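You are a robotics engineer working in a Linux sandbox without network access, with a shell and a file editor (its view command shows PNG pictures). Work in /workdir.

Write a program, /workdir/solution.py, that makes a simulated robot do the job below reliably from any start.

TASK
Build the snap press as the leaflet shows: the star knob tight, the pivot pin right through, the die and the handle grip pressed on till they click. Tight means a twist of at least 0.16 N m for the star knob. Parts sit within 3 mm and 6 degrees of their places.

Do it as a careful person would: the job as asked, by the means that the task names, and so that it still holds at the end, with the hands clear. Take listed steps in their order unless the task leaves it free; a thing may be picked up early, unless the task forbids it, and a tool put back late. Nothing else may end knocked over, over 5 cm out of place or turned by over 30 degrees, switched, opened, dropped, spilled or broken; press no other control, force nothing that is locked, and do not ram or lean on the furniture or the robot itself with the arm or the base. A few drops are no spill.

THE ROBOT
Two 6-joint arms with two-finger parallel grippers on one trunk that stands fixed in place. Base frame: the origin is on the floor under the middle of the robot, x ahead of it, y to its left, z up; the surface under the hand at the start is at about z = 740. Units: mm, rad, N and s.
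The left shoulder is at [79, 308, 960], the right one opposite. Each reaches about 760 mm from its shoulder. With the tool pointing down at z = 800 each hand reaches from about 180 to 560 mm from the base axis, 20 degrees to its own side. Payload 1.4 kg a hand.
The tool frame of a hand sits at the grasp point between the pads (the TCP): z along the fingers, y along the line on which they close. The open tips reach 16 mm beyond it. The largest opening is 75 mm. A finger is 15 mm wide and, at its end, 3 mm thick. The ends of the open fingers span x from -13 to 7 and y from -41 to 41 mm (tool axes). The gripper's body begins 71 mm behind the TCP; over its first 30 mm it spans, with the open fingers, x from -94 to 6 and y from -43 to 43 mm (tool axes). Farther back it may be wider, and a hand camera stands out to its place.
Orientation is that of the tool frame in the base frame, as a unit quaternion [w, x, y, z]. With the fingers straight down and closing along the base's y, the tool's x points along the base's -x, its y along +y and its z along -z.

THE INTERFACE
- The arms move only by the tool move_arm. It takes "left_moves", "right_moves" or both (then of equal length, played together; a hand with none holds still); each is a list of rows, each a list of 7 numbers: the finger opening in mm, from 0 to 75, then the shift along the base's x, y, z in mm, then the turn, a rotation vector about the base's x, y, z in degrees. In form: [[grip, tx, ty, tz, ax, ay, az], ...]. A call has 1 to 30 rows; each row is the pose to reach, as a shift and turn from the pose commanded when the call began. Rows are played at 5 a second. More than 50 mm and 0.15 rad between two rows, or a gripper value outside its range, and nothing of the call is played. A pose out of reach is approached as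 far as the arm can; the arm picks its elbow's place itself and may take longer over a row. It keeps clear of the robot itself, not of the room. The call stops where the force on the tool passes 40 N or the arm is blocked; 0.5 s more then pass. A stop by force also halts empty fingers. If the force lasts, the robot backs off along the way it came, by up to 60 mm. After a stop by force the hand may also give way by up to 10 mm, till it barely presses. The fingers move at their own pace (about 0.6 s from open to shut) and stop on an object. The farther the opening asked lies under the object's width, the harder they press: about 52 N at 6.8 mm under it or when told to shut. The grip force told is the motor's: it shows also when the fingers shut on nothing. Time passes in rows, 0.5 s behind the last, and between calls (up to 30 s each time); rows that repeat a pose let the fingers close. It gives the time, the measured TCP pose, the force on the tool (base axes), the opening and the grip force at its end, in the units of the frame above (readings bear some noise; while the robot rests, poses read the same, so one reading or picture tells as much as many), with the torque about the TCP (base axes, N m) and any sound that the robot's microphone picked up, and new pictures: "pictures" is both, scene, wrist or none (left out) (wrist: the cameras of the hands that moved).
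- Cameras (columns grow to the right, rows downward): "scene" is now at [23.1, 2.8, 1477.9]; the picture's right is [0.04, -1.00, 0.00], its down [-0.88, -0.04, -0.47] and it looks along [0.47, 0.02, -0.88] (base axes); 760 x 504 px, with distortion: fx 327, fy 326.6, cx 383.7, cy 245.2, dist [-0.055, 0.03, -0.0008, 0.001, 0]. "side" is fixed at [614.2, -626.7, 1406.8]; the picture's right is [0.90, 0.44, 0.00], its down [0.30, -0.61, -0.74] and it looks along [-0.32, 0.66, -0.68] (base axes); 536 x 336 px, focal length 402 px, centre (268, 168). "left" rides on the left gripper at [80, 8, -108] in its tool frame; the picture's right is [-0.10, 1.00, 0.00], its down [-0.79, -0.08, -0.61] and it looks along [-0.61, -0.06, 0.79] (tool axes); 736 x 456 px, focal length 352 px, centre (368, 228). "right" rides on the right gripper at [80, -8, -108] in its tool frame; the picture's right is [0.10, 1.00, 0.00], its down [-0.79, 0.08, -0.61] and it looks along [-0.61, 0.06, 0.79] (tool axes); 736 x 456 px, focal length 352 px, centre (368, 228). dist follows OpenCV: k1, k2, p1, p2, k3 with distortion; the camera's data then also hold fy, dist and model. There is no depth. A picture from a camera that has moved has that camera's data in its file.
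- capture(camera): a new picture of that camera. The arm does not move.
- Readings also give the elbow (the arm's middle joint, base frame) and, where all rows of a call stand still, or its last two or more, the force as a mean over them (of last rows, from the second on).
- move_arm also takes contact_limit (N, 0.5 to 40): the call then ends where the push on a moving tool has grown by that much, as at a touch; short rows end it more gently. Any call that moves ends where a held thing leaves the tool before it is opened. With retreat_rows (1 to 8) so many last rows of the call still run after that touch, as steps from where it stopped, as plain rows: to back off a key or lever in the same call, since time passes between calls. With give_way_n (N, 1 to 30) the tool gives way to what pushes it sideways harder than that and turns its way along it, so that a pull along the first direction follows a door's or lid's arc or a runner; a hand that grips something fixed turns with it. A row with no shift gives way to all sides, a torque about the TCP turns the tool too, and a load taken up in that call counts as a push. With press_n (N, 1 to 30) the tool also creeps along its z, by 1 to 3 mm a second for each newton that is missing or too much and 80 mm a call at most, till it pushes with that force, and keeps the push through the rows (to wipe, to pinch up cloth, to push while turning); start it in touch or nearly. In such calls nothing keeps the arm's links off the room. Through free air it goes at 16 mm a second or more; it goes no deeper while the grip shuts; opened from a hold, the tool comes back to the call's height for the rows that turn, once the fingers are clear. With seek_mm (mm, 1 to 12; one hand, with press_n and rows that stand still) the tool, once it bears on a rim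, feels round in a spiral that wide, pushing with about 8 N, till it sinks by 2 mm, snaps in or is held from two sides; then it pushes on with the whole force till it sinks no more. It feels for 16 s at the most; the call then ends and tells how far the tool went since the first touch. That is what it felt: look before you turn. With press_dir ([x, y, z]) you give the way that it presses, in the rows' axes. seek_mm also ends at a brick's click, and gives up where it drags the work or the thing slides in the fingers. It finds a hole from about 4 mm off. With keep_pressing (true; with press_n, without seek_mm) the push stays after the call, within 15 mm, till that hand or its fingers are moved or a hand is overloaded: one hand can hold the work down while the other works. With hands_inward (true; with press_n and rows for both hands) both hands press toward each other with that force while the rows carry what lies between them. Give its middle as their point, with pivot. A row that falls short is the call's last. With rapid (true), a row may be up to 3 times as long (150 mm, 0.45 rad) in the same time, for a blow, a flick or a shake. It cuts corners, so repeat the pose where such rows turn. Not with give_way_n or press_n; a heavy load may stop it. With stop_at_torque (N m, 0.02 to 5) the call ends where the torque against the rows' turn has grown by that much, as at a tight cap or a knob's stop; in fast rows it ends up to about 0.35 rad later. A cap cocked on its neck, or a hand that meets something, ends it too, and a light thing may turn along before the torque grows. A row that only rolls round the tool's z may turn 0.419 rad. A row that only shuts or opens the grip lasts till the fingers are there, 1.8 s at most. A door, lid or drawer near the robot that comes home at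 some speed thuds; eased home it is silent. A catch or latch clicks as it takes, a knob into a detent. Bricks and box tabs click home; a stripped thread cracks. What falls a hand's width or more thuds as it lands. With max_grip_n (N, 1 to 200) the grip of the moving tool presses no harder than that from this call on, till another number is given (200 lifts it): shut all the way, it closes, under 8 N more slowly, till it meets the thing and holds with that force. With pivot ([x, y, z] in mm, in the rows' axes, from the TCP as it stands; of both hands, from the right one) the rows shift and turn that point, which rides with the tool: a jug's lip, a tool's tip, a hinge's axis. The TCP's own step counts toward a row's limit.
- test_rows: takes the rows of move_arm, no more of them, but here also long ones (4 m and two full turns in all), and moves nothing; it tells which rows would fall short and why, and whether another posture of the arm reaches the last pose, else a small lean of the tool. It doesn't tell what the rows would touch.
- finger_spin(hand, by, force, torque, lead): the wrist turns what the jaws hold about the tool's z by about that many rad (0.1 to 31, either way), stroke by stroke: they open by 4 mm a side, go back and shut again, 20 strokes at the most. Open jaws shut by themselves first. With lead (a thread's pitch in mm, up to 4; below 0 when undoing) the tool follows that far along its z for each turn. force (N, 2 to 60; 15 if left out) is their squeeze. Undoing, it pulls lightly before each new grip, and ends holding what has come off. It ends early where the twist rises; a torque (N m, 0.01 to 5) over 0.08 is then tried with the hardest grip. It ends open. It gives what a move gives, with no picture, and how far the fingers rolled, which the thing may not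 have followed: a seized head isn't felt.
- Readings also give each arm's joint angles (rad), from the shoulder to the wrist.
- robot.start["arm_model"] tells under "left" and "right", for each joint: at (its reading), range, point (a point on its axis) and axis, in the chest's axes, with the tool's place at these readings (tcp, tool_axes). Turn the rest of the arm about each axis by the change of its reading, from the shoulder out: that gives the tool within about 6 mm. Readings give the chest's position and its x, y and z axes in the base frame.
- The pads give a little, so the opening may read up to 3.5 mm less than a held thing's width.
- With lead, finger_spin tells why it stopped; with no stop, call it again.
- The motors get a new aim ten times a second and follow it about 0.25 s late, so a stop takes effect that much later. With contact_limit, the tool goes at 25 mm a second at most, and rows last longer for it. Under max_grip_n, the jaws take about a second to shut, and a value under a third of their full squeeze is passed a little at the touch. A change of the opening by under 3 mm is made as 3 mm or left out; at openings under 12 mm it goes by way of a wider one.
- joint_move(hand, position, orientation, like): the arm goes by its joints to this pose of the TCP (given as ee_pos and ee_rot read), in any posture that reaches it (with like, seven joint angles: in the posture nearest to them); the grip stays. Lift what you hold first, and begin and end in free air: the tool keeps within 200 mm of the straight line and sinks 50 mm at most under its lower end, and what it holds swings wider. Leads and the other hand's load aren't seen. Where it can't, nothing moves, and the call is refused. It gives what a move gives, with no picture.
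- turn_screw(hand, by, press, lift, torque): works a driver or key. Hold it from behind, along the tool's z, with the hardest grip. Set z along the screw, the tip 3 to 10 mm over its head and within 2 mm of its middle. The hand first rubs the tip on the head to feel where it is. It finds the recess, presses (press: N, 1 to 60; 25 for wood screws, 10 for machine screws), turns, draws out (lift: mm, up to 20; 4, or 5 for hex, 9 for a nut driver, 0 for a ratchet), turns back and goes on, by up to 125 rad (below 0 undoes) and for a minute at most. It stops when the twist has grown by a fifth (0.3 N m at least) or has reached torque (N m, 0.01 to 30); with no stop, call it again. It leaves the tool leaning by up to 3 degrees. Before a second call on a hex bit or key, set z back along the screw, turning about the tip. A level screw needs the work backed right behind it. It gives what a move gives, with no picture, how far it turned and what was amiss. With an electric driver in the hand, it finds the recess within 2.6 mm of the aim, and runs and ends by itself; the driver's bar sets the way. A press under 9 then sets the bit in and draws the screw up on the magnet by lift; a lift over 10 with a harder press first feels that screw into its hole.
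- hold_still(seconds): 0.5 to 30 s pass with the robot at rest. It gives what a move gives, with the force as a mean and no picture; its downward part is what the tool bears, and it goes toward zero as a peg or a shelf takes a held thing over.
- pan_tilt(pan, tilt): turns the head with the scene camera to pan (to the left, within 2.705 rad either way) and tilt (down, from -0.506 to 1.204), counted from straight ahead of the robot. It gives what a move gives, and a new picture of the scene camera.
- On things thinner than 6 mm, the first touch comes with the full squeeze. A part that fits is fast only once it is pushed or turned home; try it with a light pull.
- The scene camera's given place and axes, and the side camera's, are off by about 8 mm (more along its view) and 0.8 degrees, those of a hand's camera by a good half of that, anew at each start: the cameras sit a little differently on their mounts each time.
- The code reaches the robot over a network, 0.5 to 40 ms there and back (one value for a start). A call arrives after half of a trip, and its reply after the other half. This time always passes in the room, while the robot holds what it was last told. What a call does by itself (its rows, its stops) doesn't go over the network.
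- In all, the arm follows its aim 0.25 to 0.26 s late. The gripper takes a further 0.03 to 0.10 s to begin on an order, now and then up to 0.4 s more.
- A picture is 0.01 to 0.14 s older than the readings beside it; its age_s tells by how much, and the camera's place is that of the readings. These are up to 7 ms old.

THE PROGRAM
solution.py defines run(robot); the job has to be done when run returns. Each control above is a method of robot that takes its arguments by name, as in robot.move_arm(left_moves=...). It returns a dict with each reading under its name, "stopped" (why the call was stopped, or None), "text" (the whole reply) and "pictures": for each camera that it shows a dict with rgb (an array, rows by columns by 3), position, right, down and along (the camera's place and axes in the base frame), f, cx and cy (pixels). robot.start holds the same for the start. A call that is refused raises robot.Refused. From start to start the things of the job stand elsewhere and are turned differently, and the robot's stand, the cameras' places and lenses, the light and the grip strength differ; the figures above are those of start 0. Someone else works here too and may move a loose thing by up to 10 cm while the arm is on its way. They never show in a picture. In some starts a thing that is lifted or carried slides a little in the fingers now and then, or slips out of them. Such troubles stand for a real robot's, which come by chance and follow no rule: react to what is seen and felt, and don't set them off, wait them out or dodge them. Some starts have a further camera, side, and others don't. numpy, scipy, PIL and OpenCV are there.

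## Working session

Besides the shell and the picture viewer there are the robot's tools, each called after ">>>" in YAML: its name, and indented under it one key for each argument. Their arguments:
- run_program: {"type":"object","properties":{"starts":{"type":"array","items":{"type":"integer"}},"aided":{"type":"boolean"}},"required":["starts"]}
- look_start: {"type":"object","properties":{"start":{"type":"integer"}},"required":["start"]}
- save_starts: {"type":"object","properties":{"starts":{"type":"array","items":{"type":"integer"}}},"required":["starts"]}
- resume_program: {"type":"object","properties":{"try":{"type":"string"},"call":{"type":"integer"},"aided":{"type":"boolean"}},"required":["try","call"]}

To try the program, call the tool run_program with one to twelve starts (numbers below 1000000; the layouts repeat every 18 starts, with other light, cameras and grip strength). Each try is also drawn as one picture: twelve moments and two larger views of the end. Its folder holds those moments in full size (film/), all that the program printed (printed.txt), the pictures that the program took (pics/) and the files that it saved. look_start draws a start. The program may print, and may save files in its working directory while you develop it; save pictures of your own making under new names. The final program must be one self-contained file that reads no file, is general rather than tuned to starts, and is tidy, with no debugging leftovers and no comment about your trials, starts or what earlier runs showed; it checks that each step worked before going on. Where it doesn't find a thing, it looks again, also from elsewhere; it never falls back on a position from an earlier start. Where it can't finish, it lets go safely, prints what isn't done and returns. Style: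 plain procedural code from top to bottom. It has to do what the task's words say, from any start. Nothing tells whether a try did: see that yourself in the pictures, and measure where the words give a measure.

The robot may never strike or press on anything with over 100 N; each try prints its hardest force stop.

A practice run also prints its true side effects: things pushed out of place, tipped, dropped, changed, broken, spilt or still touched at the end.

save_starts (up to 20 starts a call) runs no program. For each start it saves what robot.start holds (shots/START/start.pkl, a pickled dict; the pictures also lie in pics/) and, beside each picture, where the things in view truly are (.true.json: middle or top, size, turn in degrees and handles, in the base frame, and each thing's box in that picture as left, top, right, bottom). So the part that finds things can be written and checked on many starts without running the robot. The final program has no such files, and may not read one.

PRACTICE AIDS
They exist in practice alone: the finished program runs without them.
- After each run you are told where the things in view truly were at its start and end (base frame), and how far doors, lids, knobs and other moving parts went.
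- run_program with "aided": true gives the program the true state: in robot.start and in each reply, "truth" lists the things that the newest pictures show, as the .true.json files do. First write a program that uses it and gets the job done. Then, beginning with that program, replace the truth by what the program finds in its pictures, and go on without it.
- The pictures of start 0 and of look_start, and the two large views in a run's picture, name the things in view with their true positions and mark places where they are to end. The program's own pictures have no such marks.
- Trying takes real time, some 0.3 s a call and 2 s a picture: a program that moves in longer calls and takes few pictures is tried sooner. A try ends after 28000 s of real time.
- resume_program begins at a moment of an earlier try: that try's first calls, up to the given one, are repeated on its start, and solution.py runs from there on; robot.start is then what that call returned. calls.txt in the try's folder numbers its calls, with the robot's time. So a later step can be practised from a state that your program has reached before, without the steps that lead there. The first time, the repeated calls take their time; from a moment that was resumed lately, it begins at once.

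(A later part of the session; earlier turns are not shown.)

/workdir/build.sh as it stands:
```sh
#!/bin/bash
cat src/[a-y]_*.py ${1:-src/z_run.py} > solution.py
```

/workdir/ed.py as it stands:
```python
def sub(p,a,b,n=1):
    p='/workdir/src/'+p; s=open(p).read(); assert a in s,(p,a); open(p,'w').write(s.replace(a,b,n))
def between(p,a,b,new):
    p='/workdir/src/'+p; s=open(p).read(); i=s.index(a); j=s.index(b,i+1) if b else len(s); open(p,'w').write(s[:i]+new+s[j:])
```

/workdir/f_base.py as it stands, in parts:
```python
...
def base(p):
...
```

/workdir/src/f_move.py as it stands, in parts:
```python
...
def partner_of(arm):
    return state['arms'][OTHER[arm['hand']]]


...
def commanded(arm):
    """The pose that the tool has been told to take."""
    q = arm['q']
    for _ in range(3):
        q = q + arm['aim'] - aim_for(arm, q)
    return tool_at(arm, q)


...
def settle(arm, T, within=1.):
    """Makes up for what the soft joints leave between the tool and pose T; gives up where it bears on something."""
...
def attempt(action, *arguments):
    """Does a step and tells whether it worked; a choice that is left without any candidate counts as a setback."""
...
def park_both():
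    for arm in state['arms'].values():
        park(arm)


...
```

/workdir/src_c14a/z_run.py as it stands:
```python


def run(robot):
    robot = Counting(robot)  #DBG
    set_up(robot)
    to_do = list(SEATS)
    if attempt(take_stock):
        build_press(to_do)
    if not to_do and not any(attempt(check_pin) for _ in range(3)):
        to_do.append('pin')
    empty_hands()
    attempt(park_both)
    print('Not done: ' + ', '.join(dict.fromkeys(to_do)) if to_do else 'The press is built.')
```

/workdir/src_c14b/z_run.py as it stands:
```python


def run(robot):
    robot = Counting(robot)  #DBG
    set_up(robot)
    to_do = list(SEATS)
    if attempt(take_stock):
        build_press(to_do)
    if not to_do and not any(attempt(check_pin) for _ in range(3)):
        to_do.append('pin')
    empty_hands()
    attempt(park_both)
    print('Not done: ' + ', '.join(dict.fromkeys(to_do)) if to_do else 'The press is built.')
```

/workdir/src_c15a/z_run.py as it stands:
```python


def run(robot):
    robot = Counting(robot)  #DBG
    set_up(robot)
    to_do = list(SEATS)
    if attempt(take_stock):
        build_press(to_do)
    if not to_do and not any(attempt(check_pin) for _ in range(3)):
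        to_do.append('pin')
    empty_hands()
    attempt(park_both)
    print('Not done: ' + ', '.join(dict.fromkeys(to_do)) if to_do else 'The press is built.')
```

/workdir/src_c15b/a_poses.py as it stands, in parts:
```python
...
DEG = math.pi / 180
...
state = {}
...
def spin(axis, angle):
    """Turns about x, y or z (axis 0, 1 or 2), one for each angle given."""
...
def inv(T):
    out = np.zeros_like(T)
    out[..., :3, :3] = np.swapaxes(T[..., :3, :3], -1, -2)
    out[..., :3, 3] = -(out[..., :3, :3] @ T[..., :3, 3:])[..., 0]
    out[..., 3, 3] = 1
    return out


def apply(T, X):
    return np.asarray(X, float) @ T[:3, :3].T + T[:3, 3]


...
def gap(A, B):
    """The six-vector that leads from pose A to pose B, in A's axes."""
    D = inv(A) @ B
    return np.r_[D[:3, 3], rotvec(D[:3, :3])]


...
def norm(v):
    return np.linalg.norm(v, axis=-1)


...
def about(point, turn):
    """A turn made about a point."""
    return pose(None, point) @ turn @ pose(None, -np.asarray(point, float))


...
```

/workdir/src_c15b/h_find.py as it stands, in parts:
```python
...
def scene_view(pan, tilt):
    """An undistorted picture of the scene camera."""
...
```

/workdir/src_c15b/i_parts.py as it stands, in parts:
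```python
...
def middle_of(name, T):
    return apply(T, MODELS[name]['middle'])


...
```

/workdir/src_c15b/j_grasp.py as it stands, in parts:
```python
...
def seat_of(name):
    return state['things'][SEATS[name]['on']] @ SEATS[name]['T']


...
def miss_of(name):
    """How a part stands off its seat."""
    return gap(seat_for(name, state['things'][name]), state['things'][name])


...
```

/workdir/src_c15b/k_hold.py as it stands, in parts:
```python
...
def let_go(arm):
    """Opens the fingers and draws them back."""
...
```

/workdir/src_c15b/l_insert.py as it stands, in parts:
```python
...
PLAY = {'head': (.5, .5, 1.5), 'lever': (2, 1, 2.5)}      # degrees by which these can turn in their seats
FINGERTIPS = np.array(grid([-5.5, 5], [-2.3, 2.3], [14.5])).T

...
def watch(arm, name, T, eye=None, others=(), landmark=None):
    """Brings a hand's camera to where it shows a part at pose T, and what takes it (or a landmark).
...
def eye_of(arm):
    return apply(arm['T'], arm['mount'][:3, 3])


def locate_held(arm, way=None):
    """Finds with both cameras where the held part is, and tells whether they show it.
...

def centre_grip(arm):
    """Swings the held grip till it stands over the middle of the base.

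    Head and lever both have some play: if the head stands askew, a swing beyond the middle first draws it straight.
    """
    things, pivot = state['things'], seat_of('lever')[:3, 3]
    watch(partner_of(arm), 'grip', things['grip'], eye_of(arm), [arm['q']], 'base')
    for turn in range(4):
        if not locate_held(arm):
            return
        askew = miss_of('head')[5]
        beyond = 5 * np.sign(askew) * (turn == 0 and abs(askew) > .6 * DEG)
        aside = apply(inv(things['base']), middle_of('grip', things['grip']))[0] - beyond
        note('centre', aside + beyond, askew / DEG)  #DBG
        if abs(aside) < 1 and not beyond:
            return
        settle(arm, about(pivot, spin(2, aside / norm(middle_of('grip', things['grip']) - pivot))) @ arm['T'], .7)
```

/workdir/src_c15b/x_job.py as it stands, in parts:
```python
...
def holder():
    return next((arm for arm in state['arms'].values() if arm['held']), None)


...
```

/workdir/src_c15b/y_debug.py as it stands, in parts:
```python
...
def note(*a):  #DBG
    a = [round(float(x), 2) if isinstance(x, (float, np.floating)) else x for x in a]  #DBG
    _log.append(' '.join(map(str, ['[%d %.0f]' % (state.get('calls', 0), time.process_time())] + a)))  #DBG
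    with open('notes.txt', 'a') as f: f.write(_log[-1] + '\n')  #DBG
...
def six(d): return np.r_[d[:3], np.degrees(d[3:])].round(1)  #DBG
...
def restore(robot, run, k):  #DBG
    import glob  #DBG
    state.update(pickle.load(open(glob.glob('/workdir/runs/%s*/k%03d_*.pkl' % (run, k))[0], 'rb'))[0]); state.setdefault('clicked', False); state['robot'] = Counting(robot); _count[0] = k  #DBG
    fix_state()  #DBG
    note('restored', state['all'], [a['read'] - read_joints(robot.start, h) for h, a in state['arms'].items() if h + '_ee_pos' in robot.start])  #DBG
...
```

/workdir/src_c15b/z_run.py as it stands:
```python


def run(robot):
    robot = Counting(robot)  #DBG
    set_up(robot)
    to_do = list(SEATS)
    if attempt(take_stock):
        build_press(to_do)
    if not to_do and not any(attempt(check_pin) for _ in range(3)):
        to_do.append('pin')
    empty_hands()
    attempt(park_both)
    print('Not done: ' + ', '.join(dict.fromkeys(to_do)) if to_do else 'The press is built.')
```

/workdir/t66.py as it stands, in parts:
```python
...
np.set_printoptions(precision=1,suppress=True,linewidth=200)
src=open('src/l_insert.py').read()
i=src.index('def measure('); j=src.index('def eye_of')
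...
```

>>> run_program:
  starts: [149,150,151,152,153]

```text
start 149: the program ran to its end; ended at 1259 s after 889 calls; force stops 0; side effects: none; picture: runs/057_start149/film.png
truly, at the start (base frame, mm): press head middle [346.0, 83.0, 792.0], turned -108.0 degrees; return spring middle [555.0, 380.0, 759.0], turned 64.0 degrees; press ram middle [611.0, 138.0, 794.0], turned 148.0 degrees; press lever middle [480.0, -137.0, 769.0], turned 81.0 degrees; pivot pin middle [400.0, -180.0, 767.0], turned -90.0 degrees; lower die middle [416.0, 412.0, 761.0], turned -5.0 degrees; star knob middle [363.0, -97.0, 760.0], turned 48.0 degrees; handle grip middle [485.0, 320.0, 766.0], turned 177.0 degrees; snap press work board middle [485.0, 100.0, 759.0], turned -90.0 degrees; snap press base middle [535.0, 103.0, 814.0], turned -90.0 degrees
truly, at the end (base frame, mm): press head middle [535.0, 89.0, 877.0], turned -90.0 degrees; return spring middle [535.0, 140.0, 873.0], turned 37.0 degrees; press ram middle [535.0, 140.0, 849.0], turned 137.0 degrees; press lever middle [534.0, 156.0, 906.0], turned 94.0 degrees; pivot pin middle [530.0, 103.0, 906.0], turned -86.0 degrees; lower die middle [535.0, 140.0, 779.0], turned 164.0 degrees; star knob middle [534.0, 40.0, 876.0], turned -5.0 degrees; handle grip middle [533.0, 228.0, 904.0], turned -180.0 degrees; coiled strap middle [410.0, 681.0, 749.0], turned 90.0 degrees
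truly, parts that move: pink mailer right inner wall turns from 90 (shut) to 0 (open) degrees: 0 at the start, 0 to 0 on the way, 0 at the end
The press is built.

start 150: the program ran to its end; ended at 1352 s after 888 calls; force stops 0; side effects: none; picture: runs/057_start150/film.png
truly, at the start (base frame, mm): press head middle [610.0, -93.0, 790.0], turned 179.0 degrees; return spring middle [355.0, 546.0, 750.0], turned 23.0 degrees; press ram middle [563.0, 208.0, 794.0], turned 50.0 degrees; press lever middle [430.0, -87.0, 769.0], turned 71.0 degrees; pivot pin middle [350.0, -130.0, 767.0], turned -90.0 degrees; lower die middle [392.0, 492.0, 749.0], turned 117.0 degrees; star knob middle [340.0, -75.0, 760.0], turned -136.0 degrees; handle grip middle [435.0, 370.0, 766.0], turned 177.0 degrees; snap press base middle [485.0, 152.0, 814.0], turned -90.0 degrees; snap press work board middle [435.0, 150.0, 759.0], turned -90.0 degrees; coiled strap middle [361.0, 731.0, 749.0], turned 90.0 degrees; folded orange pouch middle [460.0, 715.0, 749.0], turned -96.0 degrees
truly, at the end (base frame, mm): press head middle [486.0, 140.0, 877.0], turned -91.0 degrees; return spring middle [488.0, 191.0, 873.0], turned -80.0 degrees; press ram middle [488.0, 190.0, 849.0], turned 28.0 degrees; press lever middle [487.0, 206.0, 906.0], turned 92.0 degrees; pivot pin middle [482.0, 153.0, 906.0], turned -88.0 degrees; lower die middle [486.0, 190.0, 779.0], turned -30.0 degrees; star knob middle [485.0, 90.0, 876.0], turned -171.0 degrees; handle grip middle [487.0, 278.0, 904.0], turned 179.0 degrees; coiled strap middle [361.0, 731.0, 749.0], turned 90.0 degrees
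truly, parts that move: pink mailer right inner wall turns from 90 (shut) to 0 (open) degrees: 0 at the start, 0 to 0 on the way, 0 at the end; pink mailer right wall top turns from 90 (shut) to 0 (open) degrees: 0 at the start, 0 to 0 on the way, 0 at the end; pink mailer right front ear turns from 90 (shut) to 0 (open) degrees: -0 at the start, -0 to -0 on the way, -0 at the end; pink mailer right outer wall turns from 90 (shut) to 0 (open) degrees: -0 at the start, -0 to -0 on the way, -0 at the end
Setback: no free way for the right arm
The press is built.

start 151: the program ran to its end; ended at 1432 s after 1004 calls; force stops 0; side effects: none; picture: runs/057_start151/film.png
truly, at the start (base frame, mm): press head middle [563.0, -268.0, 792.0], turned -53.0 degrees; return spring middle [358.0, 97.0, 759.0], turned 57.0 degrees; press ram middle [385.0, 177.0, 794.0], turned -143.0 degrees; press lever middle [430.0, -187.0, 769.0], turned 72.0 degrees; pivot pin middle [350.0, -230.0, 767.0], turned -90.0 degrees; lower die middle [278.0, 357.0, 752.0], turned -162.0 degrees; star knob middle [277.0, -205.0, 751.0], turned -124.0 degrees; handle grip middle [435.0, 270.0, 766.0], turned 178.0 degrees; snap press work board middle [435.0, 50.0, 759.0], turned -90.0 degrees; snap press base middle [485.0, 52.0, 814.0], turned -90.0 degrees
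truly, at the end (base frame, mm): press head middle [486.0, 38.0, 877.0], turned -91.0 degrees; return spring middle [486.0, 89.0, 874.0], turned 81.0 degrees; press ram middle [487.0, 89.0, 850.0], turned 81.0 degrees; press lever middle [486.0, 104.0, 906.0], turned 99.0 degrees; pivot pin middle [482.0, 51.0, 907.0], turned -88.0 degrees; lower die middle [486.0, 89.0, 779.0], turned -129.0 degrees; star knob middle [486.0, -11.0, 875.0], turned 89.0 degrees; handle grip middle [486.0, 176.0, 905.0], turned 179.0 degrees; coiled strap middle [361.0, 631.0, 749.0], turned 90.0 degrees; folded orange pouch middle [460.0, 615.0, 749.0], turned -96.0 degrees
truly, parts that move: pink mailer right inner wall turns from 90 (shut) to 0 (open) degrees: 0 at the start, 0 to 0 on the way, 0 at the end; pink mailer right wall top turns from 90 (shut) to 0 (open) degrees: 0 at the start, 0 to 0 on the way, 0 at the end; pink mailer right front ear turns from 90 (shut) to 0 (open) degrees: -0 at the start, -0 to -0 on the way, -0 at the end; pink mailer right outer wall turns from 90 (shut) to 0 (open) degrees: -0 at the start, -0 to -0 on the way, -0 at the end
The press is built.

start 152: the program ran to its end; ended at 1488 s after 1088 calls; force stops 0; side effects: none; picture: runs/057_start152/film.png
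truly, at the start (base frame, mm): press head middle [383.0, -77.0, 792.0], turned -18.0 degrees; return spring middle [331.0, 318.0, 754.0], turned -31.0 degrees; press ram middle [608.0, 286.0, 794.0], turned 141.0 degrees; press lever middle [480.0, -137.0, 769.0], turned 80.0 degrees; pivot pin middle [400.0, -180.0, 767.0], turned -90.0 degrees; lower die middle [430.0, 429.0, 761.0], turned -153.0 degrees; star knob middle [426.0, -1.0, 760.0], turned 22.0 degrees; handle grip middle [485.0, 320.0, 766.0], turned 177.0 degrees; snap press work board middle [485.0, 100.0, 759.0], turned -90.0 degrees; snap press base middle [535.0, 102.0, 814.0], turned -90.0 degrees
truly, at the end (base frame, mm): press head middle [535.0, 89.0, 877.0], turned -90.0 degrees; return spring middle [535.0, 139.0, 874.0], turned 82.0 degrees; press ram middle [535.0, 140.0, 849.0], turned 60.0 degrees; press lever middle [534.0, 156.0, 906.0], turned 91.0 degrees; pivot pin middle [530.0, 102.0, 907.0], turned -90.0 degrees; lower die middle [535.0, 139.0, 779.0], turned -43.0 degrees; star knob middle [534.0, 39.0, 876.0], turned 10.0 degrees; handle grip middle [534.0, 228.0, 904.0], turned 180.0 degrees; coiled strap middle [411.0, 681.0, 749.0], turned 90.0 degrees; folded orange pouch middle [510.0, 665.0, 749.0], turned -96.0 degrees
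truly, parts that move: pink mailer right inner wall turns from 90 (shut) to 0 (open) degrees: 0 at the start, 0 to 0 on the way, 0 at the end; pink mailer right outer wall turns from 90 (shut) to 0 (open) degrees: -0 at the start, -0 to -0 on the way, -0 at the end; pink mailer right back ear turns from 90 (shut) to 0 (open) degrees: 0 at the start, 0 to 0 on the way, 0 at the end; pink mailer right lid wing turns from 90 (shut) to 0 (open) degrees: 0 at the start, 0 to 0 on the way, 0 at the end
Setback: the lever does not go in
The press is built.

start 153: the program ran to its end; ended at 1418 s after 1035 calls; force stops 0; side effects: none; picture: runs/057_start153/film.png
truly, at the start (base frame, mm): press head middle [400.0, -318.0, 787.0], turned 11.0 degrees; return spring middle [315.0, 298.0, 750.0], turned 102.0 degrees; press ram middle [623.0, -15.0, 794.0], turned -128.0 degrees; press lever middle [480.0, -187.0, 769.0], turned 76.0 degrees; pivot pin middle [400.0, -230.0, 767.0], turned -90.0 degrees; lower die middle [358.0, 378.0, 761.0], turned -152.0 degrees; star knob middle [376.0, -136.0, 760.0], turned -66.0 degrees; handle grip middle [485.0, 270.0, 766.0], turned 177.0 degrees; coiled strap middle [411.0, 631.0, 749.0], turned 90.0 degrees; folded orange pouch middle [510.0, 615.0, 749.0], turned -96.0 degrees
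truly, at the end (base frame, mm): press head middle [536.0, 39.0, 877.0], turned -91.0 degrees; return spring middle [536.0, 91.0, 873.0], turned -32.0 degrees; press ram middle [536.0, 90.0, 849.0], turned -130.0 degrees; press lever middle [535.0, 106.0, 906.0], turned 89.0 degrees; pivot pin middle [532.0, 53.0, 906.0], turned -91.0 degrees; lower die middle [535.0, 90.0, 779.0], turned -161.0 degrees; star knob middle [535.0, -10.0, 876.0], turned 10.0 degrees; handle grip middle [535.0, 178.0, 905.0], turned 180.0 degrees; coiled strap middle [411.0, 631.0, 749.0], turned 90.0 degrees; folded orange pouch middle [510.0, 615.0, 749.0], turned -96.0 degrees
truly, parts that move: pink mailer right inner wall turns from 90 (shut) to 0 (open) degrees: 0 at the start, 0 to 0 on the way, 0 at the end; pink mailer right wall top turns from 90 (shut) to 0 (open) degrees: 0 at the start, 0 to 0 on the way, 0 at the end
Setback: no free way for the right arm
The press is built.
```

```bash
cd /workdir && ls runs | tail -6 && cp -r src src_c15b && cat s.sh n.sh
```

```text
056_start148
057_start149
057_start150
057_start151
057_start152
057_start153
#!/bin/bash
# s.sh RUN: short story of each try
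for d in runs/${1}*; do echo "== $d"; grep -e SETBACK -e DONE -e 'put down' -e again -e STOP -e 'slid?' -e CRASH -e TEXT $d/notes.txt | sed 's/  */ /g; s/\[ /[/g; s/ \]/]/g' | cut -c1-130; done
#!/bin/bash
# n.sh RUN[_startN] [extra grep -v patterns]: the notes of a run, without the survey's
d=$(ls -d runs/${1}* | head -1); shift
grep -v -e '\] sight' -e '  try' -e cradle -e misfit -e '\] mount' -e '\] press' -e '\] leaflet' "$@" $d/notes.txt | sed 's/  */ /g; s/\[ /[/g; s/ \]/]/g' | cut -c1-200
```

View /workdir/runs/057_start151/film.png

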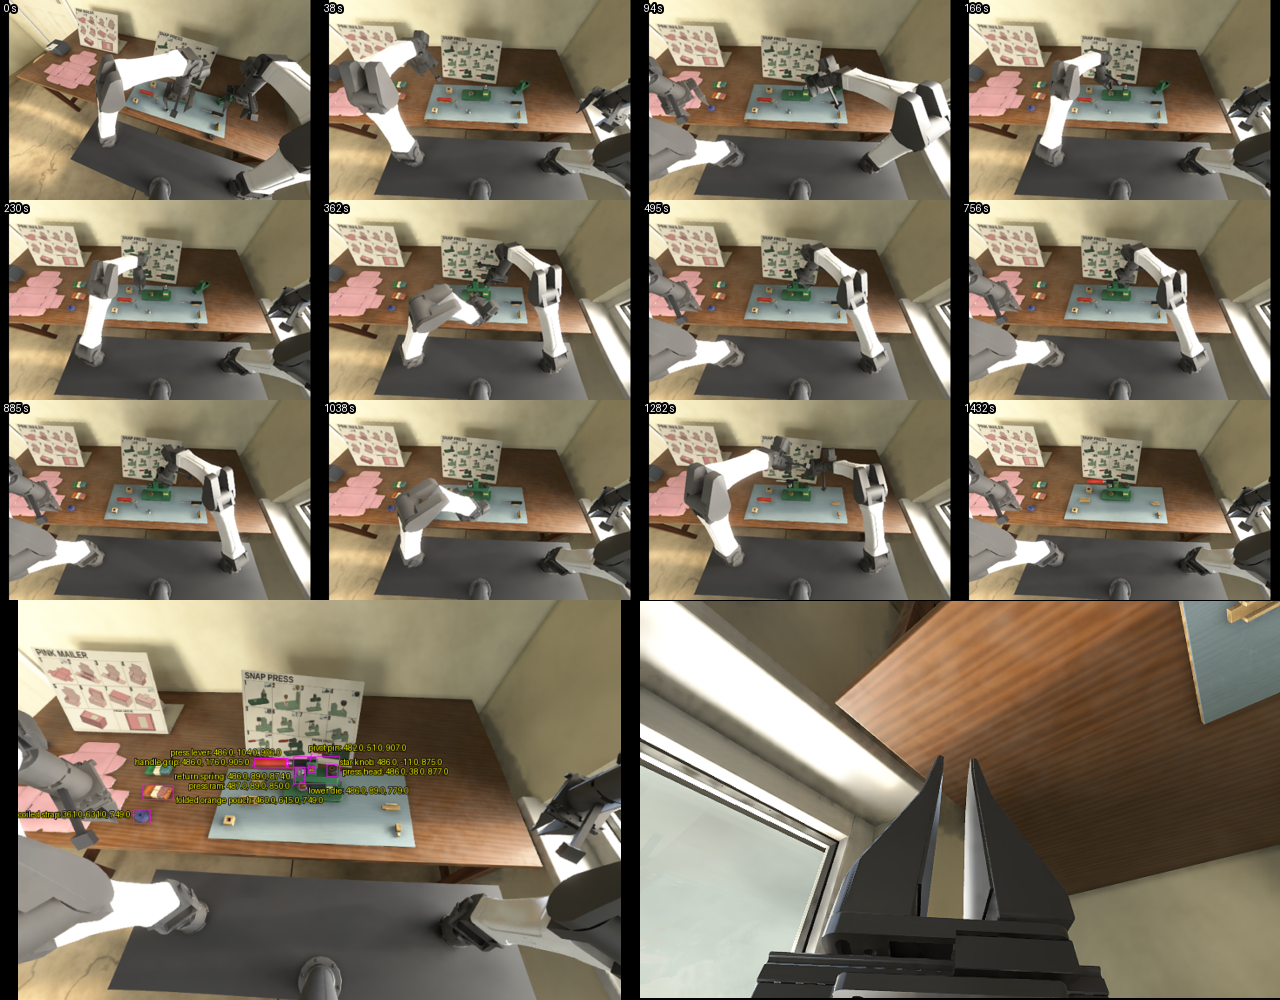

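```bash
cd /workdir && ./s.sh 057 | grep -v TEXT; for s in 149 150 151 152 153; do echo == $s; ./n.sh 057_start$s | grep -e centre -e 'receiver head' | tail -9; done; ls runs/057_start150
```

```text
== runs/057_start149
[95 63] DONE die k011@144 [0.3 -0.6 0.1 -2.5 -0.6 -0.] True
[148 70] DONE head k022@218 [0. -0.6 -0.4 -0.7 0.1 -0.1] False
[344 88] DONE knob k032@436 [-0.7 -0.5 1.2 -0.3 -0.1 -0.] False
[390 97] DONE spring k041@499 [-2. 0.1 -0.4 0. -1.9 0.] False
[440 107] DONE ram k050@566 [0.2 -0.1 -1. 0.3 0.3 0.] False
[521 118] DONE lever k065@680 [-0.9 -0.9 1.2 -1.1 -0. -0.5] False
[584 131] DONE pin k075@765 [-0.3 -0.2 0.7 0.4 -0.5 0.] False
[666 142] DONE grip k089@876 [5.5 -3.3 0.8 2.1 2.6 0.] True
== runs/057_start150
[39 54] again die k002@71 0.35 [-93.25 342.02 0.75]
[48 59] again die k003@87 0.38 [-92.91 342.25 0.47]
[72 68] again die k004@131 0.38 [-93.3 342.03 0.7]
[136 78] DONE die k014@217 [0.5 0.6 0. 2.5 -2.4 0.] True
[184 94] DONE head k024@284 [0.3 -0.6 0.6 -1.3 -0. -0.] False
[367 110] DONE knob k034@489 [0.3 0.8 0.6 0.6 0. 0.] False
[411 120] DONE spring k043@550 [-0.6 -0.3 -1.5 -0.2 2.3 0.] False
[464 128] DONE ram k054@624 [-0.2 0.1 0.3 0. 0.1 0.] False
[505 135] DONE lever k063@682 [-0.1 -1.6 0.5 -0.8 -0.7 -0.2] False
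[568 149] DONE pin k073@767 [-0.1 -0.1 0.5 0. -0.4 -0.] False
[568 154] SETBACK no free way for the right arm k074@767
[651 161] DONE grip k086@875 [-3. 2.3 -0.4 -0.9 -0.9 -0.] True
== runs/057_start151
[92 61] DONE die k011@141 [-0.2 -0.1 0.1 -0.1 0.7 -0.] True
[132 70] DONE head k020@198 [-0.8 -0.3 0.7 -1.5 0.1 -0.5] False
[141 74] slid? 0.42 0.44 [1.2 -0.2 -1.8 -0.3 -1.5 0.5]
[506 97] DONE knob k031@596 [0.2 -0.1 0.4 0.1 0.3 0.] False
[556 110] DONE spring k040@663 [-1.1 -0.6 -2. 0.7 -0.3 0.] False
[604 120] DONE ram k050@730 [0.1 0.2 0.3 0.1 -0.1 -0.] False
[658 130] DONE lever k059@801 [-0.7 0.2 -0.9 0.1 -0.2 -1.4] False
[715 149] DONE pin k069@880 [0.2 0.2 0.5 -0.1 0. 0.] False
[799 160] DONE grip k082@991 [1.2 -1.8 -1.4 1.1 0.6 0.] True
== runs/057_start152
[116 64] DONE die k014@173 [-0.1 0.3 0.2 1. 0.3 -0.] True
[158 72] DONE head k023@232 [-0.4 0.1 0.3 -0.9 -0.2 -0.2] False
[483 99] DONE knob k036@587 [0. -2.1 1.3 -0.9 1.2 -0.] False
[527 108] DONE spring k046@650 [1.2 0.4 -3.3 -0.9 -0.1 0.] False
[573 114] DONE ram k055@713 [0.1 0.1 0. 0.2 -0.1 -0.] False
[667 129] SETBACK the lever does not go in k075@852
[693 135] DONE lever k083@894 [1.7 0.4 -3.1 1.6 -0.1 1.1] False
[759 149] DONE pin k093@982 [-0.1 0.5 0.5 -0.1 -0.2 0.] False
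[830 160] DONE grip k104@1076 [-1.5 1.2 0.4 -1. -0.3 -0.] True
== runs/057_start153
[23 13] STOP right None ['right hand out of reach, approached as far as the arm can: row 4 (row 4: joint 4 at its end (1 is at the
[98 59] DONE die k011@147 [-0.9 0.1 0.2 0.1 2.9 -0.] True
[113 65] put down head [-134.5 -87.74 0.] 0.6 0
[236 75] DONE head k027@316 [0.4 -0.2 0.6 -1.2 0.2 0.1] False
[248 79] slid? 0.43 0.45 [0.7 0.1 -4.4 -0.1 2.8 -0.1]
[394 88] STOP right stopped in row 23 (right hand): the held thing left the tool; the commanded pose is now the measured one [] [-
[423 91] DONE knob k037@525 [-0.2 -0.6 0.8 -0.3 -0.5 -0.] False
[504 105] DONE spring k052@637 [1.2 -0.3 -1.5 1.2 0.7 0.] False
[556 114] DONE ram k062@708 [-0. -0.2 0.4 -0.1 -0.1 0.] False
[639 128] DONE lever k081@834 [-0.9 -1.2 -0.3 -0.7 -1.3 -0.7] False
[707 139] DONE pin k091@924 [-0. 0.2 0.8 -0.3 0. 0.] False
[707 146] SETBACK no free way for the right arm k092@924
[785 151] DONE grip k102@1023 [1.8 -0.8 -0.9 0.9 0.5 0.] True
== 149
[656 140] centre 4.46 -3.25
[659 140] receiver head 0.54 175 [0.6 0.4 0.3 0.4 -1.7 -2.9]
[659 141] centre -4.65 -2.95
[661 141] receiver head 0.54 179 [0.6 0.4 0.3 0.4 -1.7 -2.8]
[661 141] centre -1.17 -2.82
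[663 141] receiver head 0.53 176 [0.6 0.4 0.3 0.4 -1.6 -2.7]
[663 141] centre 0.11 -2.69
[666 141] receiver head 0.51 192 [0.4 0.4 0.1 0.3 -1.1 -2.1]
[673 144] receiver head 0.66 267 [-0.1 -0.2 -0. -0.3 0.2 -0.2]
== 150
[614 158] receiver head 0.65 111 [0.1 -0.2 0.1 -0.3 -0.1 -1.5]
[640 160] receiver head 0.66 91 [-0. 0.1 -0. -0.2 -0.1 -1.6]
[640 160] centre 2.18 -1.58
[643 160] receiver head 0.66 91 [-0. 0.1 -0. -0.1 -0. -1.4]
[643 160] centre -5.05 -1.44
[648 160] receiver head 0.67 91 [-0. 0.1 -0. -0.1 -0.1 -1.4]
[648 161] centre 0.53 -1.45
[651 161] receiver head 0.62 91 [-0. 0.1 -0. -0.1 -0. -1.4]
[658 166] receiver head 0.63 235 [-0.1 -0.1 0.3 -0.4 -0. -0.5]
== 151
[759 157] receiver head 0.0 0 [0. 0. 0. 0. -0. 0.]
[786 160] receiver head 0.51 67 [0. 0.1 0.1 0.1 0.2 -0.9]
[786 160] centre 2.31 -0.89
[791 160] receiver head 0.5 64 [-0. 0.1 0.1 0.1 0.2 -0.8]
[791 160] centre -5.15 -0.83
[796 160] receiver head 0.47 66 [-0. 0.1 0.1 0.1 0.2 -0.9]
[796 160] centre -0.17 -0.91
[799 160] receiver head 0.49 67 [-0. 0. 0.1 0.1 0.2 -0.9]
[806 162] receiver head 0.62 159 [-0.1 -0.3 -0.1 -0. 0.1 -0.8]
== 152
[779 155] receiver head 0.64 65 [0. -0.1 -0. -0.1 0.2 -0.3]
[781 156] receiver head 0.64 64 [0. -0.1 -0. -0.1 0.2 -0.2]
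[801 157] receiver head 0.0 0 [0. 0. 0. -0. -0. -0.]
[825 159] receiver head 0.6 77 [0.1 0.1 -0. -0.1 0.3 -0.2]
[825 159] centre -1.27 -0.21
[827 159] receiver head 0.6 82 [0.1 0. 0. -0.1 0.4 -0.]
[827 159] centre -0.41 -0.03
[830 160] receiver head 0.59 78 [0. 0. 0.1 -0. 0.6 -0.]
[836 162] receiver head 0.66 228 [-0.1 -0.2 0.1 -0.3 -0. -0.2]
== 153
[728 147] receiver head 0.0 0 [-0. 0. 0. -0. -0. 0.]
[729 148] receiver head 0.0 0 [-0. 0. 0. -0. -0. 0.]
[732 148] receiver head 0.0 0 [-0. 0. 0. -0. -0. 0.]
[734 149] receiver head 0.71 85 [-0. -0. 0. -0.2 0.1 -1.4]
[753 150] receiver head 0.59 91 [-0.1 -0. 0. -0.1 0.1 -0.6]
[782 151] receiver head 0.54 20 [-0.1 -0.1 0. 0.1 0. -0.3]
[782 151] centre 0.3 -0.59
[785 151] receiver head 0.6 21 [-0.1 -0.1 -0. 0. 0.1 -0.3]
[791 153] receiver head 0.69 239 [-0.2 -0.1 0.2 -0. -0.1 -0.2]
calls.txt
film
film.png
k001_survey.pkl
k002_again.pkl
k003_again.pkl
k004_again.pkl
k005_look.pkl
k006_hold.pkl
k007_measure.pkl
k008_measure.pkl
k009_measure.pkl
k010_measure.pkl
k011_measure.pkl
k012_measure.pkl
k013_measure.pkl
k014_done.pkl
k015_look.pkl
k016_hold.pkl
k017_measure.pkl
k018_measure.pkl
k019_measure.pkl
k020_measure.pkl
k021_measure.pkl
k022_measure.pkl
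k023_measure.pkl
k024_done.pkl
k025_look.pkl
k026_hold.pkl
k027_measure.pkl
k028_measure.pkl
k029_measure.pkl
k030_measure.pkl
k031_measure.pkl
k032_measure.pkl
k033_measure.pkl
k034_done.pkl
k035_look.pkl
k036_hold.pkl
k037_measure.pkl
k038_measure.pkl
k039_measure.pkl
k040_measure.pkl
k041_measure.pkl
k042_measure.pkl
k043_done.pkl
k044_look.pkl
k045_hold.pkl
k046_measure.pkl
k047_measure.pkl
k048_measure.pkl
k049_measure.pkl
k050_measure.pkl
k051_measure.pkl
k052_measure.pkl
k053_measure.pkl
k054_done.pkl
k055_look.pkl
k056_hold.pkl
k057_measure.pkl
k058_measure.pkl
k059_measure.pkl
k060_measure.pkl
k061_measure.pkl
k062_measure.pkl
k063_done.pkl
k064_look.pkl
k065_hold.pkl
k066_measure.pkl
k067_measure.pkl
k068_measure.pkl
k069_measure.pkl
k070_measure.pkl
k071_measure.pkl
k072_measure.pkl
k073_done.pkl
k074_setback.pkl
k075_look.pkl
k076_hold.pkl
k077_measure.pkl
k078_measure.pkl
k079_measure.pkl
k080_measure.pkl
k081_measure.pkl
k082_measure.pkl
k083_measure.pkl
k084_measure.pkl
k085_measure.pkl
k086_done.pkl
k087_measure.pkl
notes.txt
pics
printed.txt
solution.py
trace.pkl
```

```bash
cd /workdir; cat body.py | head -30; ./n.sh 057_start150 | grep -e 'receiver head' -e DONE -e ' measure grip' | cut -c1-110 | awk 'NR<200' | tail -60
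```

```text
def run(robot):
    restore(robot,'054_start134',13)
    arm=state['arms']['left']
    T=shift(0,0,300)@state['last_seen'].pop('head')
    state['things']['head']=T
    arm['held']=dict(name='head',taken=inv(arm['T'])@T,width=38.,score=.55,unsure=False)
    set_grasp(arm,arm['held']['taken'])
    attempt(follow_slip,arm)
    empty_hands()
    attempt(park_both)
    attempt(fit_part,'head')
[184 94] DONE head k024@284 [0.3 -0.6 0.6 -1.3 -0. -0.] False
[199 100] receiver head 0.58 419 [-0. 0.1 0.4 -1.3 -0.2 -0.2]
[201 101] receiver head 0.58 424 [-0.1 0. 0.2 -1.2 -0.2 -0.2]
[203 101] receiver head 0.54 405 [-0. -0.3 0.2 -1.2 -0.1 -0.3]
[206 103] receiver head 0.56 496 [0. -0.2 0.2 -1.2 -0.1 -0.3]
[218 104] receiver head 0.52 338 [0.4 -0.3 0.2 -1.1 -0.3 -0.3]
[221 105] receiver head 0.65 284 [0.3 -0.3 0.2 -1.1 -0.1 -0.2]
[367 110] receiver head 0.64 141 [0.3 -0.1 -0. -0.2 0.2 -0.2]
[367 110] DONE knob k034@489 [0.3 0.8 0.6 0.6 0. 0.] False
[379 115] receiver head 0.66 415 [-0.1 0. 0.1 -0.4 0. -0.7]
[383 116] receiver head 0.65 427 [-0.1 0.1 0.1 -0.3 0.2 -0.6]
[386 116] receiver head 0.61 422 [-0.1 0.1 0.1 -0.3 0.2 -0.7]
[389 119] receiver head 0.59 587 [0. -0. -0. -0.1 0.4 -0.6]
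[408 120] receiver head 0.52 252 [-0.1 -0.1 -0.1 0.1 0.6 -0.5]
[411 120] receiver head 0.55 248 [0.1 -0.4 0. -0.3 0.5 -0.6]
[411 120] DONE spring k043@550 [-0.6 -0.3 -1.5 -0.2 2.3 0.] False
[426 123] receiver head 0.67 213 [0.3 -0.1 0.1 -0.4 0.1 -0.8]
[428 124] receiver head 0.68 211 [0.3 -0.1 0.1 -0.5 0.1 -0.8]
[430 124] receiver head 0.63 237 [0.3 -0.1 -0.1 -0.6 0.1 -0.9]
[432 124] receiver head 0.61 241 [0.3 -0.1 -0. -0.5 0.1 -0.8]
[435 125] receiver head 0.65 221 [0.3 -0.1 0.1 -0.5 0.1 -0.8]
[437 126] receiver head 0.59 348 [0.3 -0.1 -0.1 -0.5 -0.1 -0.8]
[461 127] receiver head 0.48 243 [-0.1 -0.2 -0.1 -0.4 -0.1 -1.]
[464 128] receiver head 0.45 247 [-0.1 -0.1 -0.1 -0.3 -0. -1.]
[464 128] DONE ram k054@624 [-0.2 0.1 0.3 0. 0.1 0.] False
[481 131] receiver head 0.53 143 [-0.3 0. 0. -0.2 -0.1 -0.7]
[483 131] receiver head 0.5 149 [-0.2 0. -0. -0.2 -0.2 -0.7]
[484 132] receiver head 0.48 137 [-0.2 -0. 0. -0.2 -0.1 -0.6]
[487 133] receiver head 0.55 226 [-0.3 -0.1 -0.1 -0.2 -0.1 -0.7]
[502 134] receiver head 0.6 123 [-0.2 -0.2 -0. -0. -0.1 -0.6]
[505 134] receiver head 0.48 151 [-0.2 -0.1 -0. -0.1 -0.1 -0.6]
[505 135] DONE lever k063@682 [-0.1 -1.6 0.5 -0.8 -0.7 -0.2] False
[519 140] receiver head 0.49 202 [0. -0.1 0.1 -0.3 0.1 -1.]
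[525 140] receiver head 0.5 197 [0. -0.1 0.1 -0.3 0.1 -1.1]
[527 141] receiver head 0.53 221 [0.1 -0.1 0.1 -0.2 -0. -1.]
[529 144] receiver head 0.55 323 [0. -0. 0.2 -0.3 -0.1 -1.]
[542 146] receiver head 0.52 184 [0.1 0. -0.1 -0.2 -0.2 -0.9]
[545 146] receiver head 0.59 204 [0.1 -0.1 -0. -0.3 -0.1 -0.9]
[568 149] receiver head 0.67 255 [-0.3 0. -0. -0.2 -0.1 -1.5]
[568 149] DONE pin k073@767 [-0.1 -0.1 0.5 0. -0.4 -0.] False
[584 156] receiver head 0.43 7 [0. 0. 0. 0. 0. 0.]
[584 156] measure grip k077@788 0.71 [114, 83] [0.69 0.77] by [5.9 1.2 0.5 0.9 -3.3 -0.] seat [2. 5.1 74.6 1.5
[588 156] receiver head 0.41 7 [0. 0. 0. -0. 0. 0.]
[588 156] measure grip k078@794 0.71 [116, 88] [0.68 0.78] by [-0.3 0.1 -0.6 -0. 0. 0.] seat [0.6 -0.8 65.3 -0
[591 156] receiver head 0.42 7 [0. 0. 0. 0. -0. 0.]
[591 156] measure grip k079@799 0.71 [113, 89] [0.69 0.78] by [0.1 0.1 0.3 0. 0.1 -0.] seat [-0.6 0.1 54.9 0.1
[594 157] receiver head 0.63 129 [0.1 -0.1 0.1 -0.2 -0.2 -1.6]
[594 157] measure grip k080@806 0.69 [114, 87, 76] [0.67 0.78 0.64] by [-0. 0.2 -0. -0. -0. -0.] seat [-0.7 0.
[614 158] receiver head 0.65 111 [0.1 -0.2 0.1 -0.3 -0.1 -1.5]
[614 158] measure grip k081@828 0.63 [119, 67] [0.72 0.51] by [0.2 0.3 -0.4 0.3 -1.1 0.1] seat [-0.9 -0.4 -0.3
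[640 160] receiver head 0.66 91 [-0. 0.1 -0. -0.2 -0.1 -1.6]
[640 160] measure grip k082@858 0.74 [118, 62] [0.74 0.79] by [-1.7 0.5 1.1 0.1 1. 0.] seat [-2.2 1.3 -0.5 -0.
[643 160] receiver head 0.66 91 [-0. 0.1 -0. -0.1 -0. -1.4]
[643 160] measure grip k083@863 0.74 [117, 68] [0.76 0.75] by [0.6 -0. 0.2 -0.1 -0.3 -0.] seat [-6.2 1. -0.1 -
[648 160] receiver head 0.67 91 [-0. 0.1 -0. -0.1 -0.1 -1.4]
[648 161] measure grip k084@870 0.73 [117, 64] [0.73 0.78] by [-0.1 -0.1 -0.4 0. 0.1 -0.] seat [-3.1 1.1 -0.4 
[651 161] receiver head 0.62 91 [-0. 0.1 -0. -0.1 -0. -1.4]
[651 161] measure grip k085@875 0.77 [88, 71] [0.76 0.83] by [-0.3 0.4 -0.2 -0.3 0.4 0.2] seat [-3.5 1.5 -0.4 
[651 161] DONE grip k086@875 [-3. 2.3 -0.4 -0.9 -0.9 -0.] True
[658 166] receiver head 0.63 235 [-0.1 -0.1 0.3 -0.4 -0. -0.5]
```

View /workdir/start0/pics/000_scene.png

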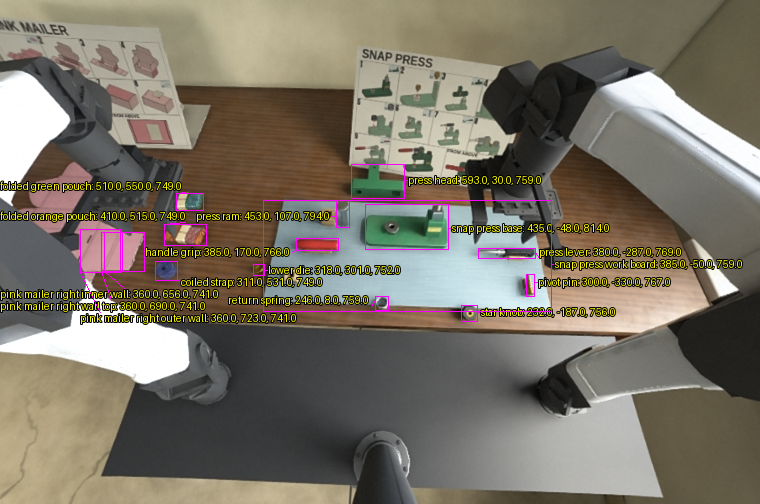

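```bash
cd /workdir && cat > body.py <<'EOF'
def run(robot):
    restore(robot,'057_start150',82)
    arm=holder()
    things, pivot = state['things'], seat_of('lever')[:3, 3]
    for goal in (-3,-6,-8,-10,-12,-14,0,4,6,8,10,12,0,0):
        locate_held(arm)
        aside = apply(inv(things['base']), middle_of('grip', things['grip']))[0]
        print('aside %.1f'%aside, 'head', six(miss_of('head')), 'grip yaw %.1f'%np.degrees(np.arctan2(-things['grip'][0,2], things['grip'][1,2])), 'F', arm['force'], 'lag', six(gap(arm['T'],commanded(arm))), '-> goal', goal)
        settle(arm, about(pivot, spin(2, (aside-goal) / norm(middle_of('grip', things['grip']) - pivot))) @ arm['T'], .7)
    let_go(arm)
    park_both()
    scene_view(.05,1.02)
EOF
./build.sh body.py
```

```text
(no output)
```

>>> resume_program:
  try: "057_start150"
  call: 858

```text
start 150: the program ran to its end; ended at 1346 s after 65 calls; force stops 0; side effects: none; picture: runs/058_start150/film.png
truly, at the start (base frame, mm): press head middle [610.0, -93.0, 790.0], turned 179.0 degrees; return spring middle [355.0, 546.0, 750.0], turned 23.0 degrees; press ram middle [563.0, 208.0, 794.0], turned 50.0 degrees; press lever middle [430.0, -87.0, 769.0], turned 71.0 degrees; pivot pin middle [350.0, -130.0, 767.0], turned -90.0 degrees; lower die middle [392.0, 492.0, 749.0], turned 117.0 degrees; star knob middle [340.0, -75.0, 760.0], turned -136.0 degrees; handle grip middle [435.0, 370.0, 766.0], turned 177.0 degrees; snap press base middle [485.0, 152.0, 814.0], turned -90.0 degrees; snap press work board middle [435.0, 150.0, 759.0], turned -90.0 degrees; coiled strap middle [361.0, 731.0, 749.0], turned 90.0 degrees; folded orange pouch middle [460.0, 715.0, 749.0], turned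 -96.0 degrees
truly, at the end (base frame, mm): press head middle [487.0, 140.0, 877.0], turned -91.0 degrees; return spring middle [488.0, 191.0, 873.0], turned -81.0 degrees; press ram middle [488.0, 190.0, 849.0], turned 28.0 degrees; press lever middle [487.0, 205.0, 906.0], turned 93.0 degrees; pivot pin middle [483.0, 153.0, 906.0], turned -90.0 degrees; lower die middle [486.0, 190.0, 779.0], turned -30.0 degrees; star knob middle [485.0, 90.0, 876.0], turned -171.0 degrees; handle grip middle [486.0, 277.0, 904.0], turned 180.0 degrees; coiled strap middle [361.0, 731.0, 749.0], turned 90.0 degrees
truly, parts that move: pink mailer right inner wall turns from 90 (shut) to 0 (open) degrees: 0 at the start, 0 to 0 on the way, 0 at the end; pink mailer right wall top turns from 90 (shut) to 0 (open) degrees: 0 at the start, 0 to 0 on the way, 0 at the end; pink mailer right outer wall turns from 90 (shut) to 0 (open) degrees: -0 at the start, -0 to -0 on the way, -0 at the end; pink mailer right back ear turns from 90 (shut) to 0 (open) degrees: 0 at the start, 0 to 0 on the way, 0 at the end
aside 2.2 head [-0.1  0.1 -0.  -0.1 -0.1 -1.6] grip yaw -0.9 F [ 0.7 -0.1 -1.8] lag [ 1.7 -0.8 -0.5  0.5  0.5  0. ] -> goal -3
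aside -2.6 head [-0.1  0.1  0.  -0.1  0.  -1.5] grip yaw 1.7 F [0.6 1.4 1.6] lag [ 2.2 -0.1 -1.8  0.1  0.3 -0.2] -> goal -6
aside -5.9 head [-0.   0.1 -0.  -0.1 -0.  -1.2] grip yaw 3.0 F [ 1.6   0.99 -1.1 ] lag [ 1.7  0.9 -2.2  0.5 -0.3 -0.5] -> goal -8
aside -7.9 head [-0.1  0.1 -0.  -0.1 -0.  -0.6] grip yaw 3.8 F [ 0.   0.9 -0.7] lag [ 1.8  0.6 -2.2  0.4 -0.1 -0.4] -> goal -10
aside -9.9 head [-0.1  0.2 -0.  -0.1  0.  -0. ] grip yaw 4.3 F [ 0.9  0.5 -0.5] lag [ 1.8  0.8 -2.6  0.1 -0.1 -0.6] -> goal -12
aside -12.0 head [-0.1  0.2 -0.  -0.1  0.   0.6] grip yaw 4.9 F [ 2.2   0.29 -3.  ] lag [ 1.8  1.2 -2.9 -0.  -0.1 -0.6] -> goal -14
aside -13.9 head [-0.1  0.2  0.  -0.  -0.   1. ] grip yaw 5.5 F [ 4.2   0.29 -3.4 ] lag [ 1.5  1.7 -3.  -0.2 -0.3 -0.8] -> goal 0
aside -0.0 head [-0.1  0.2 -0.  -0.1 -0.   0.7] grip yaw -0.7 F [ 0.1 -0.8 -0.2] lag [ 2.3 -0.5  0.1  0.5  0.2 -0.3] -> goal 4
aside 4.1 head [-0.1  0.1 -0.  -0.1 -0.   0.3] grip yaw -2.4 F [-0.9  0.1 -0.6] lag [ 2.  -2.6  0.6  0.9  0.4  0.3] -> goal 6
aside 6.6 head [-0.1  0.2 -0.  -0.2 -0.  -0.3] grip yaw -2.8 F [-1.3 -0.7 -2.3] lag [ 2.1 -2.7  0.4  0.6  0.   0.3] -> goal 8
aside 7.6 head [-0.1  0.2 -0.  -0.1 -0.  -0.6] grip yaw -3.2 F [-4.1   1.21  0.6 ] lag [ 1.8 -2.9  0.6  0.7 -0.   0.3] -> goal 10
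aside 10.2 head [-0.1  0.2  0.  -0.2 -0.1 -1.5] grip yaw -4.2 F [-3.   -0.89  1.  ] lag [ 2.1 -3.6 -0.2  0.8  0.7  0.3] -> goal 12
aside 11.6 head [-0.   0.2  0.  -0.1 -0.1 -1.8] grip yaw -4.6 F [-2.8   0.01  0.2 ] lag [ 2.2 -3.9  0.9  1.   0.6  0.5] -> goal 0
aside -0.2 head [-0.1  0.1 -0.  -0.1 -0.  -1.7] grip yaw 0.7 F [ 1.2  0.8 -0.7] lag [ 2.2 -0.6 -2.2  0.5 -0.1 -0.5] -> goal 0
```

```bash
cd /workdir && cat > e.py <<'EOF'
from ed import *
between('l_insert.py', 'def centre_grip(arm):', None, '''def centre_grip(arm):
    """Swings the held grip till it stands over the middle of the base.

    The head has some play on its post: a swing through the lever's play to either side first draws it straight.
    """
    things, pivot = state['things'], seat_of('lever')[:3, 3]
    watch(partner_of(arm), 'grip', things['grip'], eye_of(arm), [arm['q']], 'base')
    for goal in (LEVER_PLAY, -LEVER_PLAY, 0, 0, 0):
        locate_held(arm)
        middle = middle_of('grip', things['grip'])
        aside = apply(inv(things['base']), middle)[0] - goal
        note('centre', aside + goal, miss_of('head')[5] / DEG)  #DBG
        if abs(aside) < 1 and not goal:
            return
        settle(arm, about(pivot, spin(2, aside / norm(middle - pivot))) @ arm['T'], .7)
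''')
sub('l_insert.py', """FINGERTIPS = """, """LEVER_PLAY = 8      # mm by which the grip's middle can go to either side before the head goes with it
FINGERTIPS = """)
EOF
python e.py && cat > body.py <<'EOF'
def run(robot):
    restore(robot,'057_start150',82)
    arm=holder()
    attempt(centre_grip, arm)
    let_go(arm)
    attempt(check_pin)
    park_both()
    scene_view(.05,1.02)
    print('\n'.join(l for l in _log if 'centre' in l or 'receiver head' in l))
EOF
./build.sh body.py; tail -22 src/l_insert.py
```

```text
    seat = state['things']['grip'] @ shift(0, 0, -height)
    approach(arm, seat @ shift(0, 0, height + 15) @ grasp, 2)
    feed(arm, seat, grasp, height + 4, 50, -30, 29, counter=counter)
    glide(other, back @ shift(0, 0, 25) @ tip)
    state['things']['lever'] = seat_of('lever')


def centre_grip(arm):
    """Swings the held grip till it stands over the middle of the base.

    The head has some play on its post: a swing through the lever's play to either side first draws it straight.
    """
    things, pivot = state['things'], seat_of('lever')[:3, 3]
    watch(partner_of(arm), 'grip', things['grip'], eye_of(arm), [arm['q']], 'base')
    for goal in (LEVER_PLAY, -LEVER_PLAY, 0, 0, 0):
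        locate_held(arm)
        middle = middle_of('grip', things['grip'])
        aside = apply(inv(things['base']), middle)[0] - goal
        note('centre', aside + goal, miss_of('head')[5] / DEG)  #DBG
        if abs(aside) < 1 and not goal:
            return
        settle(arm, about(pivot, spin(2, aside / norm(middle - pivot))) @ arm['T'], .7)
```

>>> resume_program:
  try: "057_start150"
  call: 858

```text
start 150: the program ran to its end; ended at 1359 s after 34 calls; force stops 0; side effects: none; picture: runs/059_start150/film.png
truly, at the start (base frame, mm): press head middle [610.0, -93.0, 790.0], turned 179.0 degrees; return spring middle [355.0, 546.0, 750.0], turned 23.0 degrees; press ram middle [563.0, 208.0, 794.0], turned 50.0 degrees; press lever middle [430.0, -87.0, 769.0], turned 71.0 degrees; pivot pin middle [350.0, -130.0, 767.0], turned -90.0 degrees; lower die middle [392.0, 492.0, 749.0], turned 117.0 degrees; star knob middle [340.0, -75.0, 760.0], turned -136.0 degrees; handle grip middle [435.0, 370.0, 766.0], turned 177.0 degrees; snap press base middle [485.0, 152.0, 814.0], turned -90.0 degrees; snap press work board middle [435.0, 150.0, 759.0], turned -90.0 degrees; coiled strap middle [361.0, 731.0, 749.0], turned 90.0 degrees; folded orange pouch middle [460.0, 715.0, 749.0], turned -96.0 degrees
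truly, at the end (base frame, mm): press head middle [485.0, 140.0, 877.0], turned -90.0 degrees; return spring middle [486.0, 192.0, 873.0], turned -79.0 degrees; press ram middle [486.0, 191.0, 849.0], turned 29.0 degrees; press lever middle [486.0, 205.0, 906.0], turned 88.0 degrees; pivot pin middle [481.0, 152.0, 906.0], turned -88.0 degrees; lower die middle [486.0, 190.0, 779.0], turned -30.0 degrees; star knob middle [485.0, 90.0, 876.0], turned -171.0 degrees; handle grip middle [487.0, 277.0, 904.0], turned 179.0 degrees; coiled strap middle [361.0, 731.0, 749.0], turned 90.0 degrees
Setback: the right camera finds no place to watch from
[642 1]    receiver head 0.64 124 [-0.   0.3  0.1 -0.2  0.  -1.6]
[642 1] centre 2.04 -1.56
[644 1]    receiver head 0.65 118 [-0.   0.2  0.1 -0.1 -0.  -1.6]
[644 2] centre 8.25 -1.59
[649 2]    receiver head 0.64 135 [-0.1  0.2  0.1 -0.2  0.1 -0.3]
[649 2] centre -9.39 -0.26
[652 2]    receiver head 0.65 134 [-0.1  0.2  0.1 -0.2  0.  -0.3]
[652 2] centre -0.22 -0.29
```

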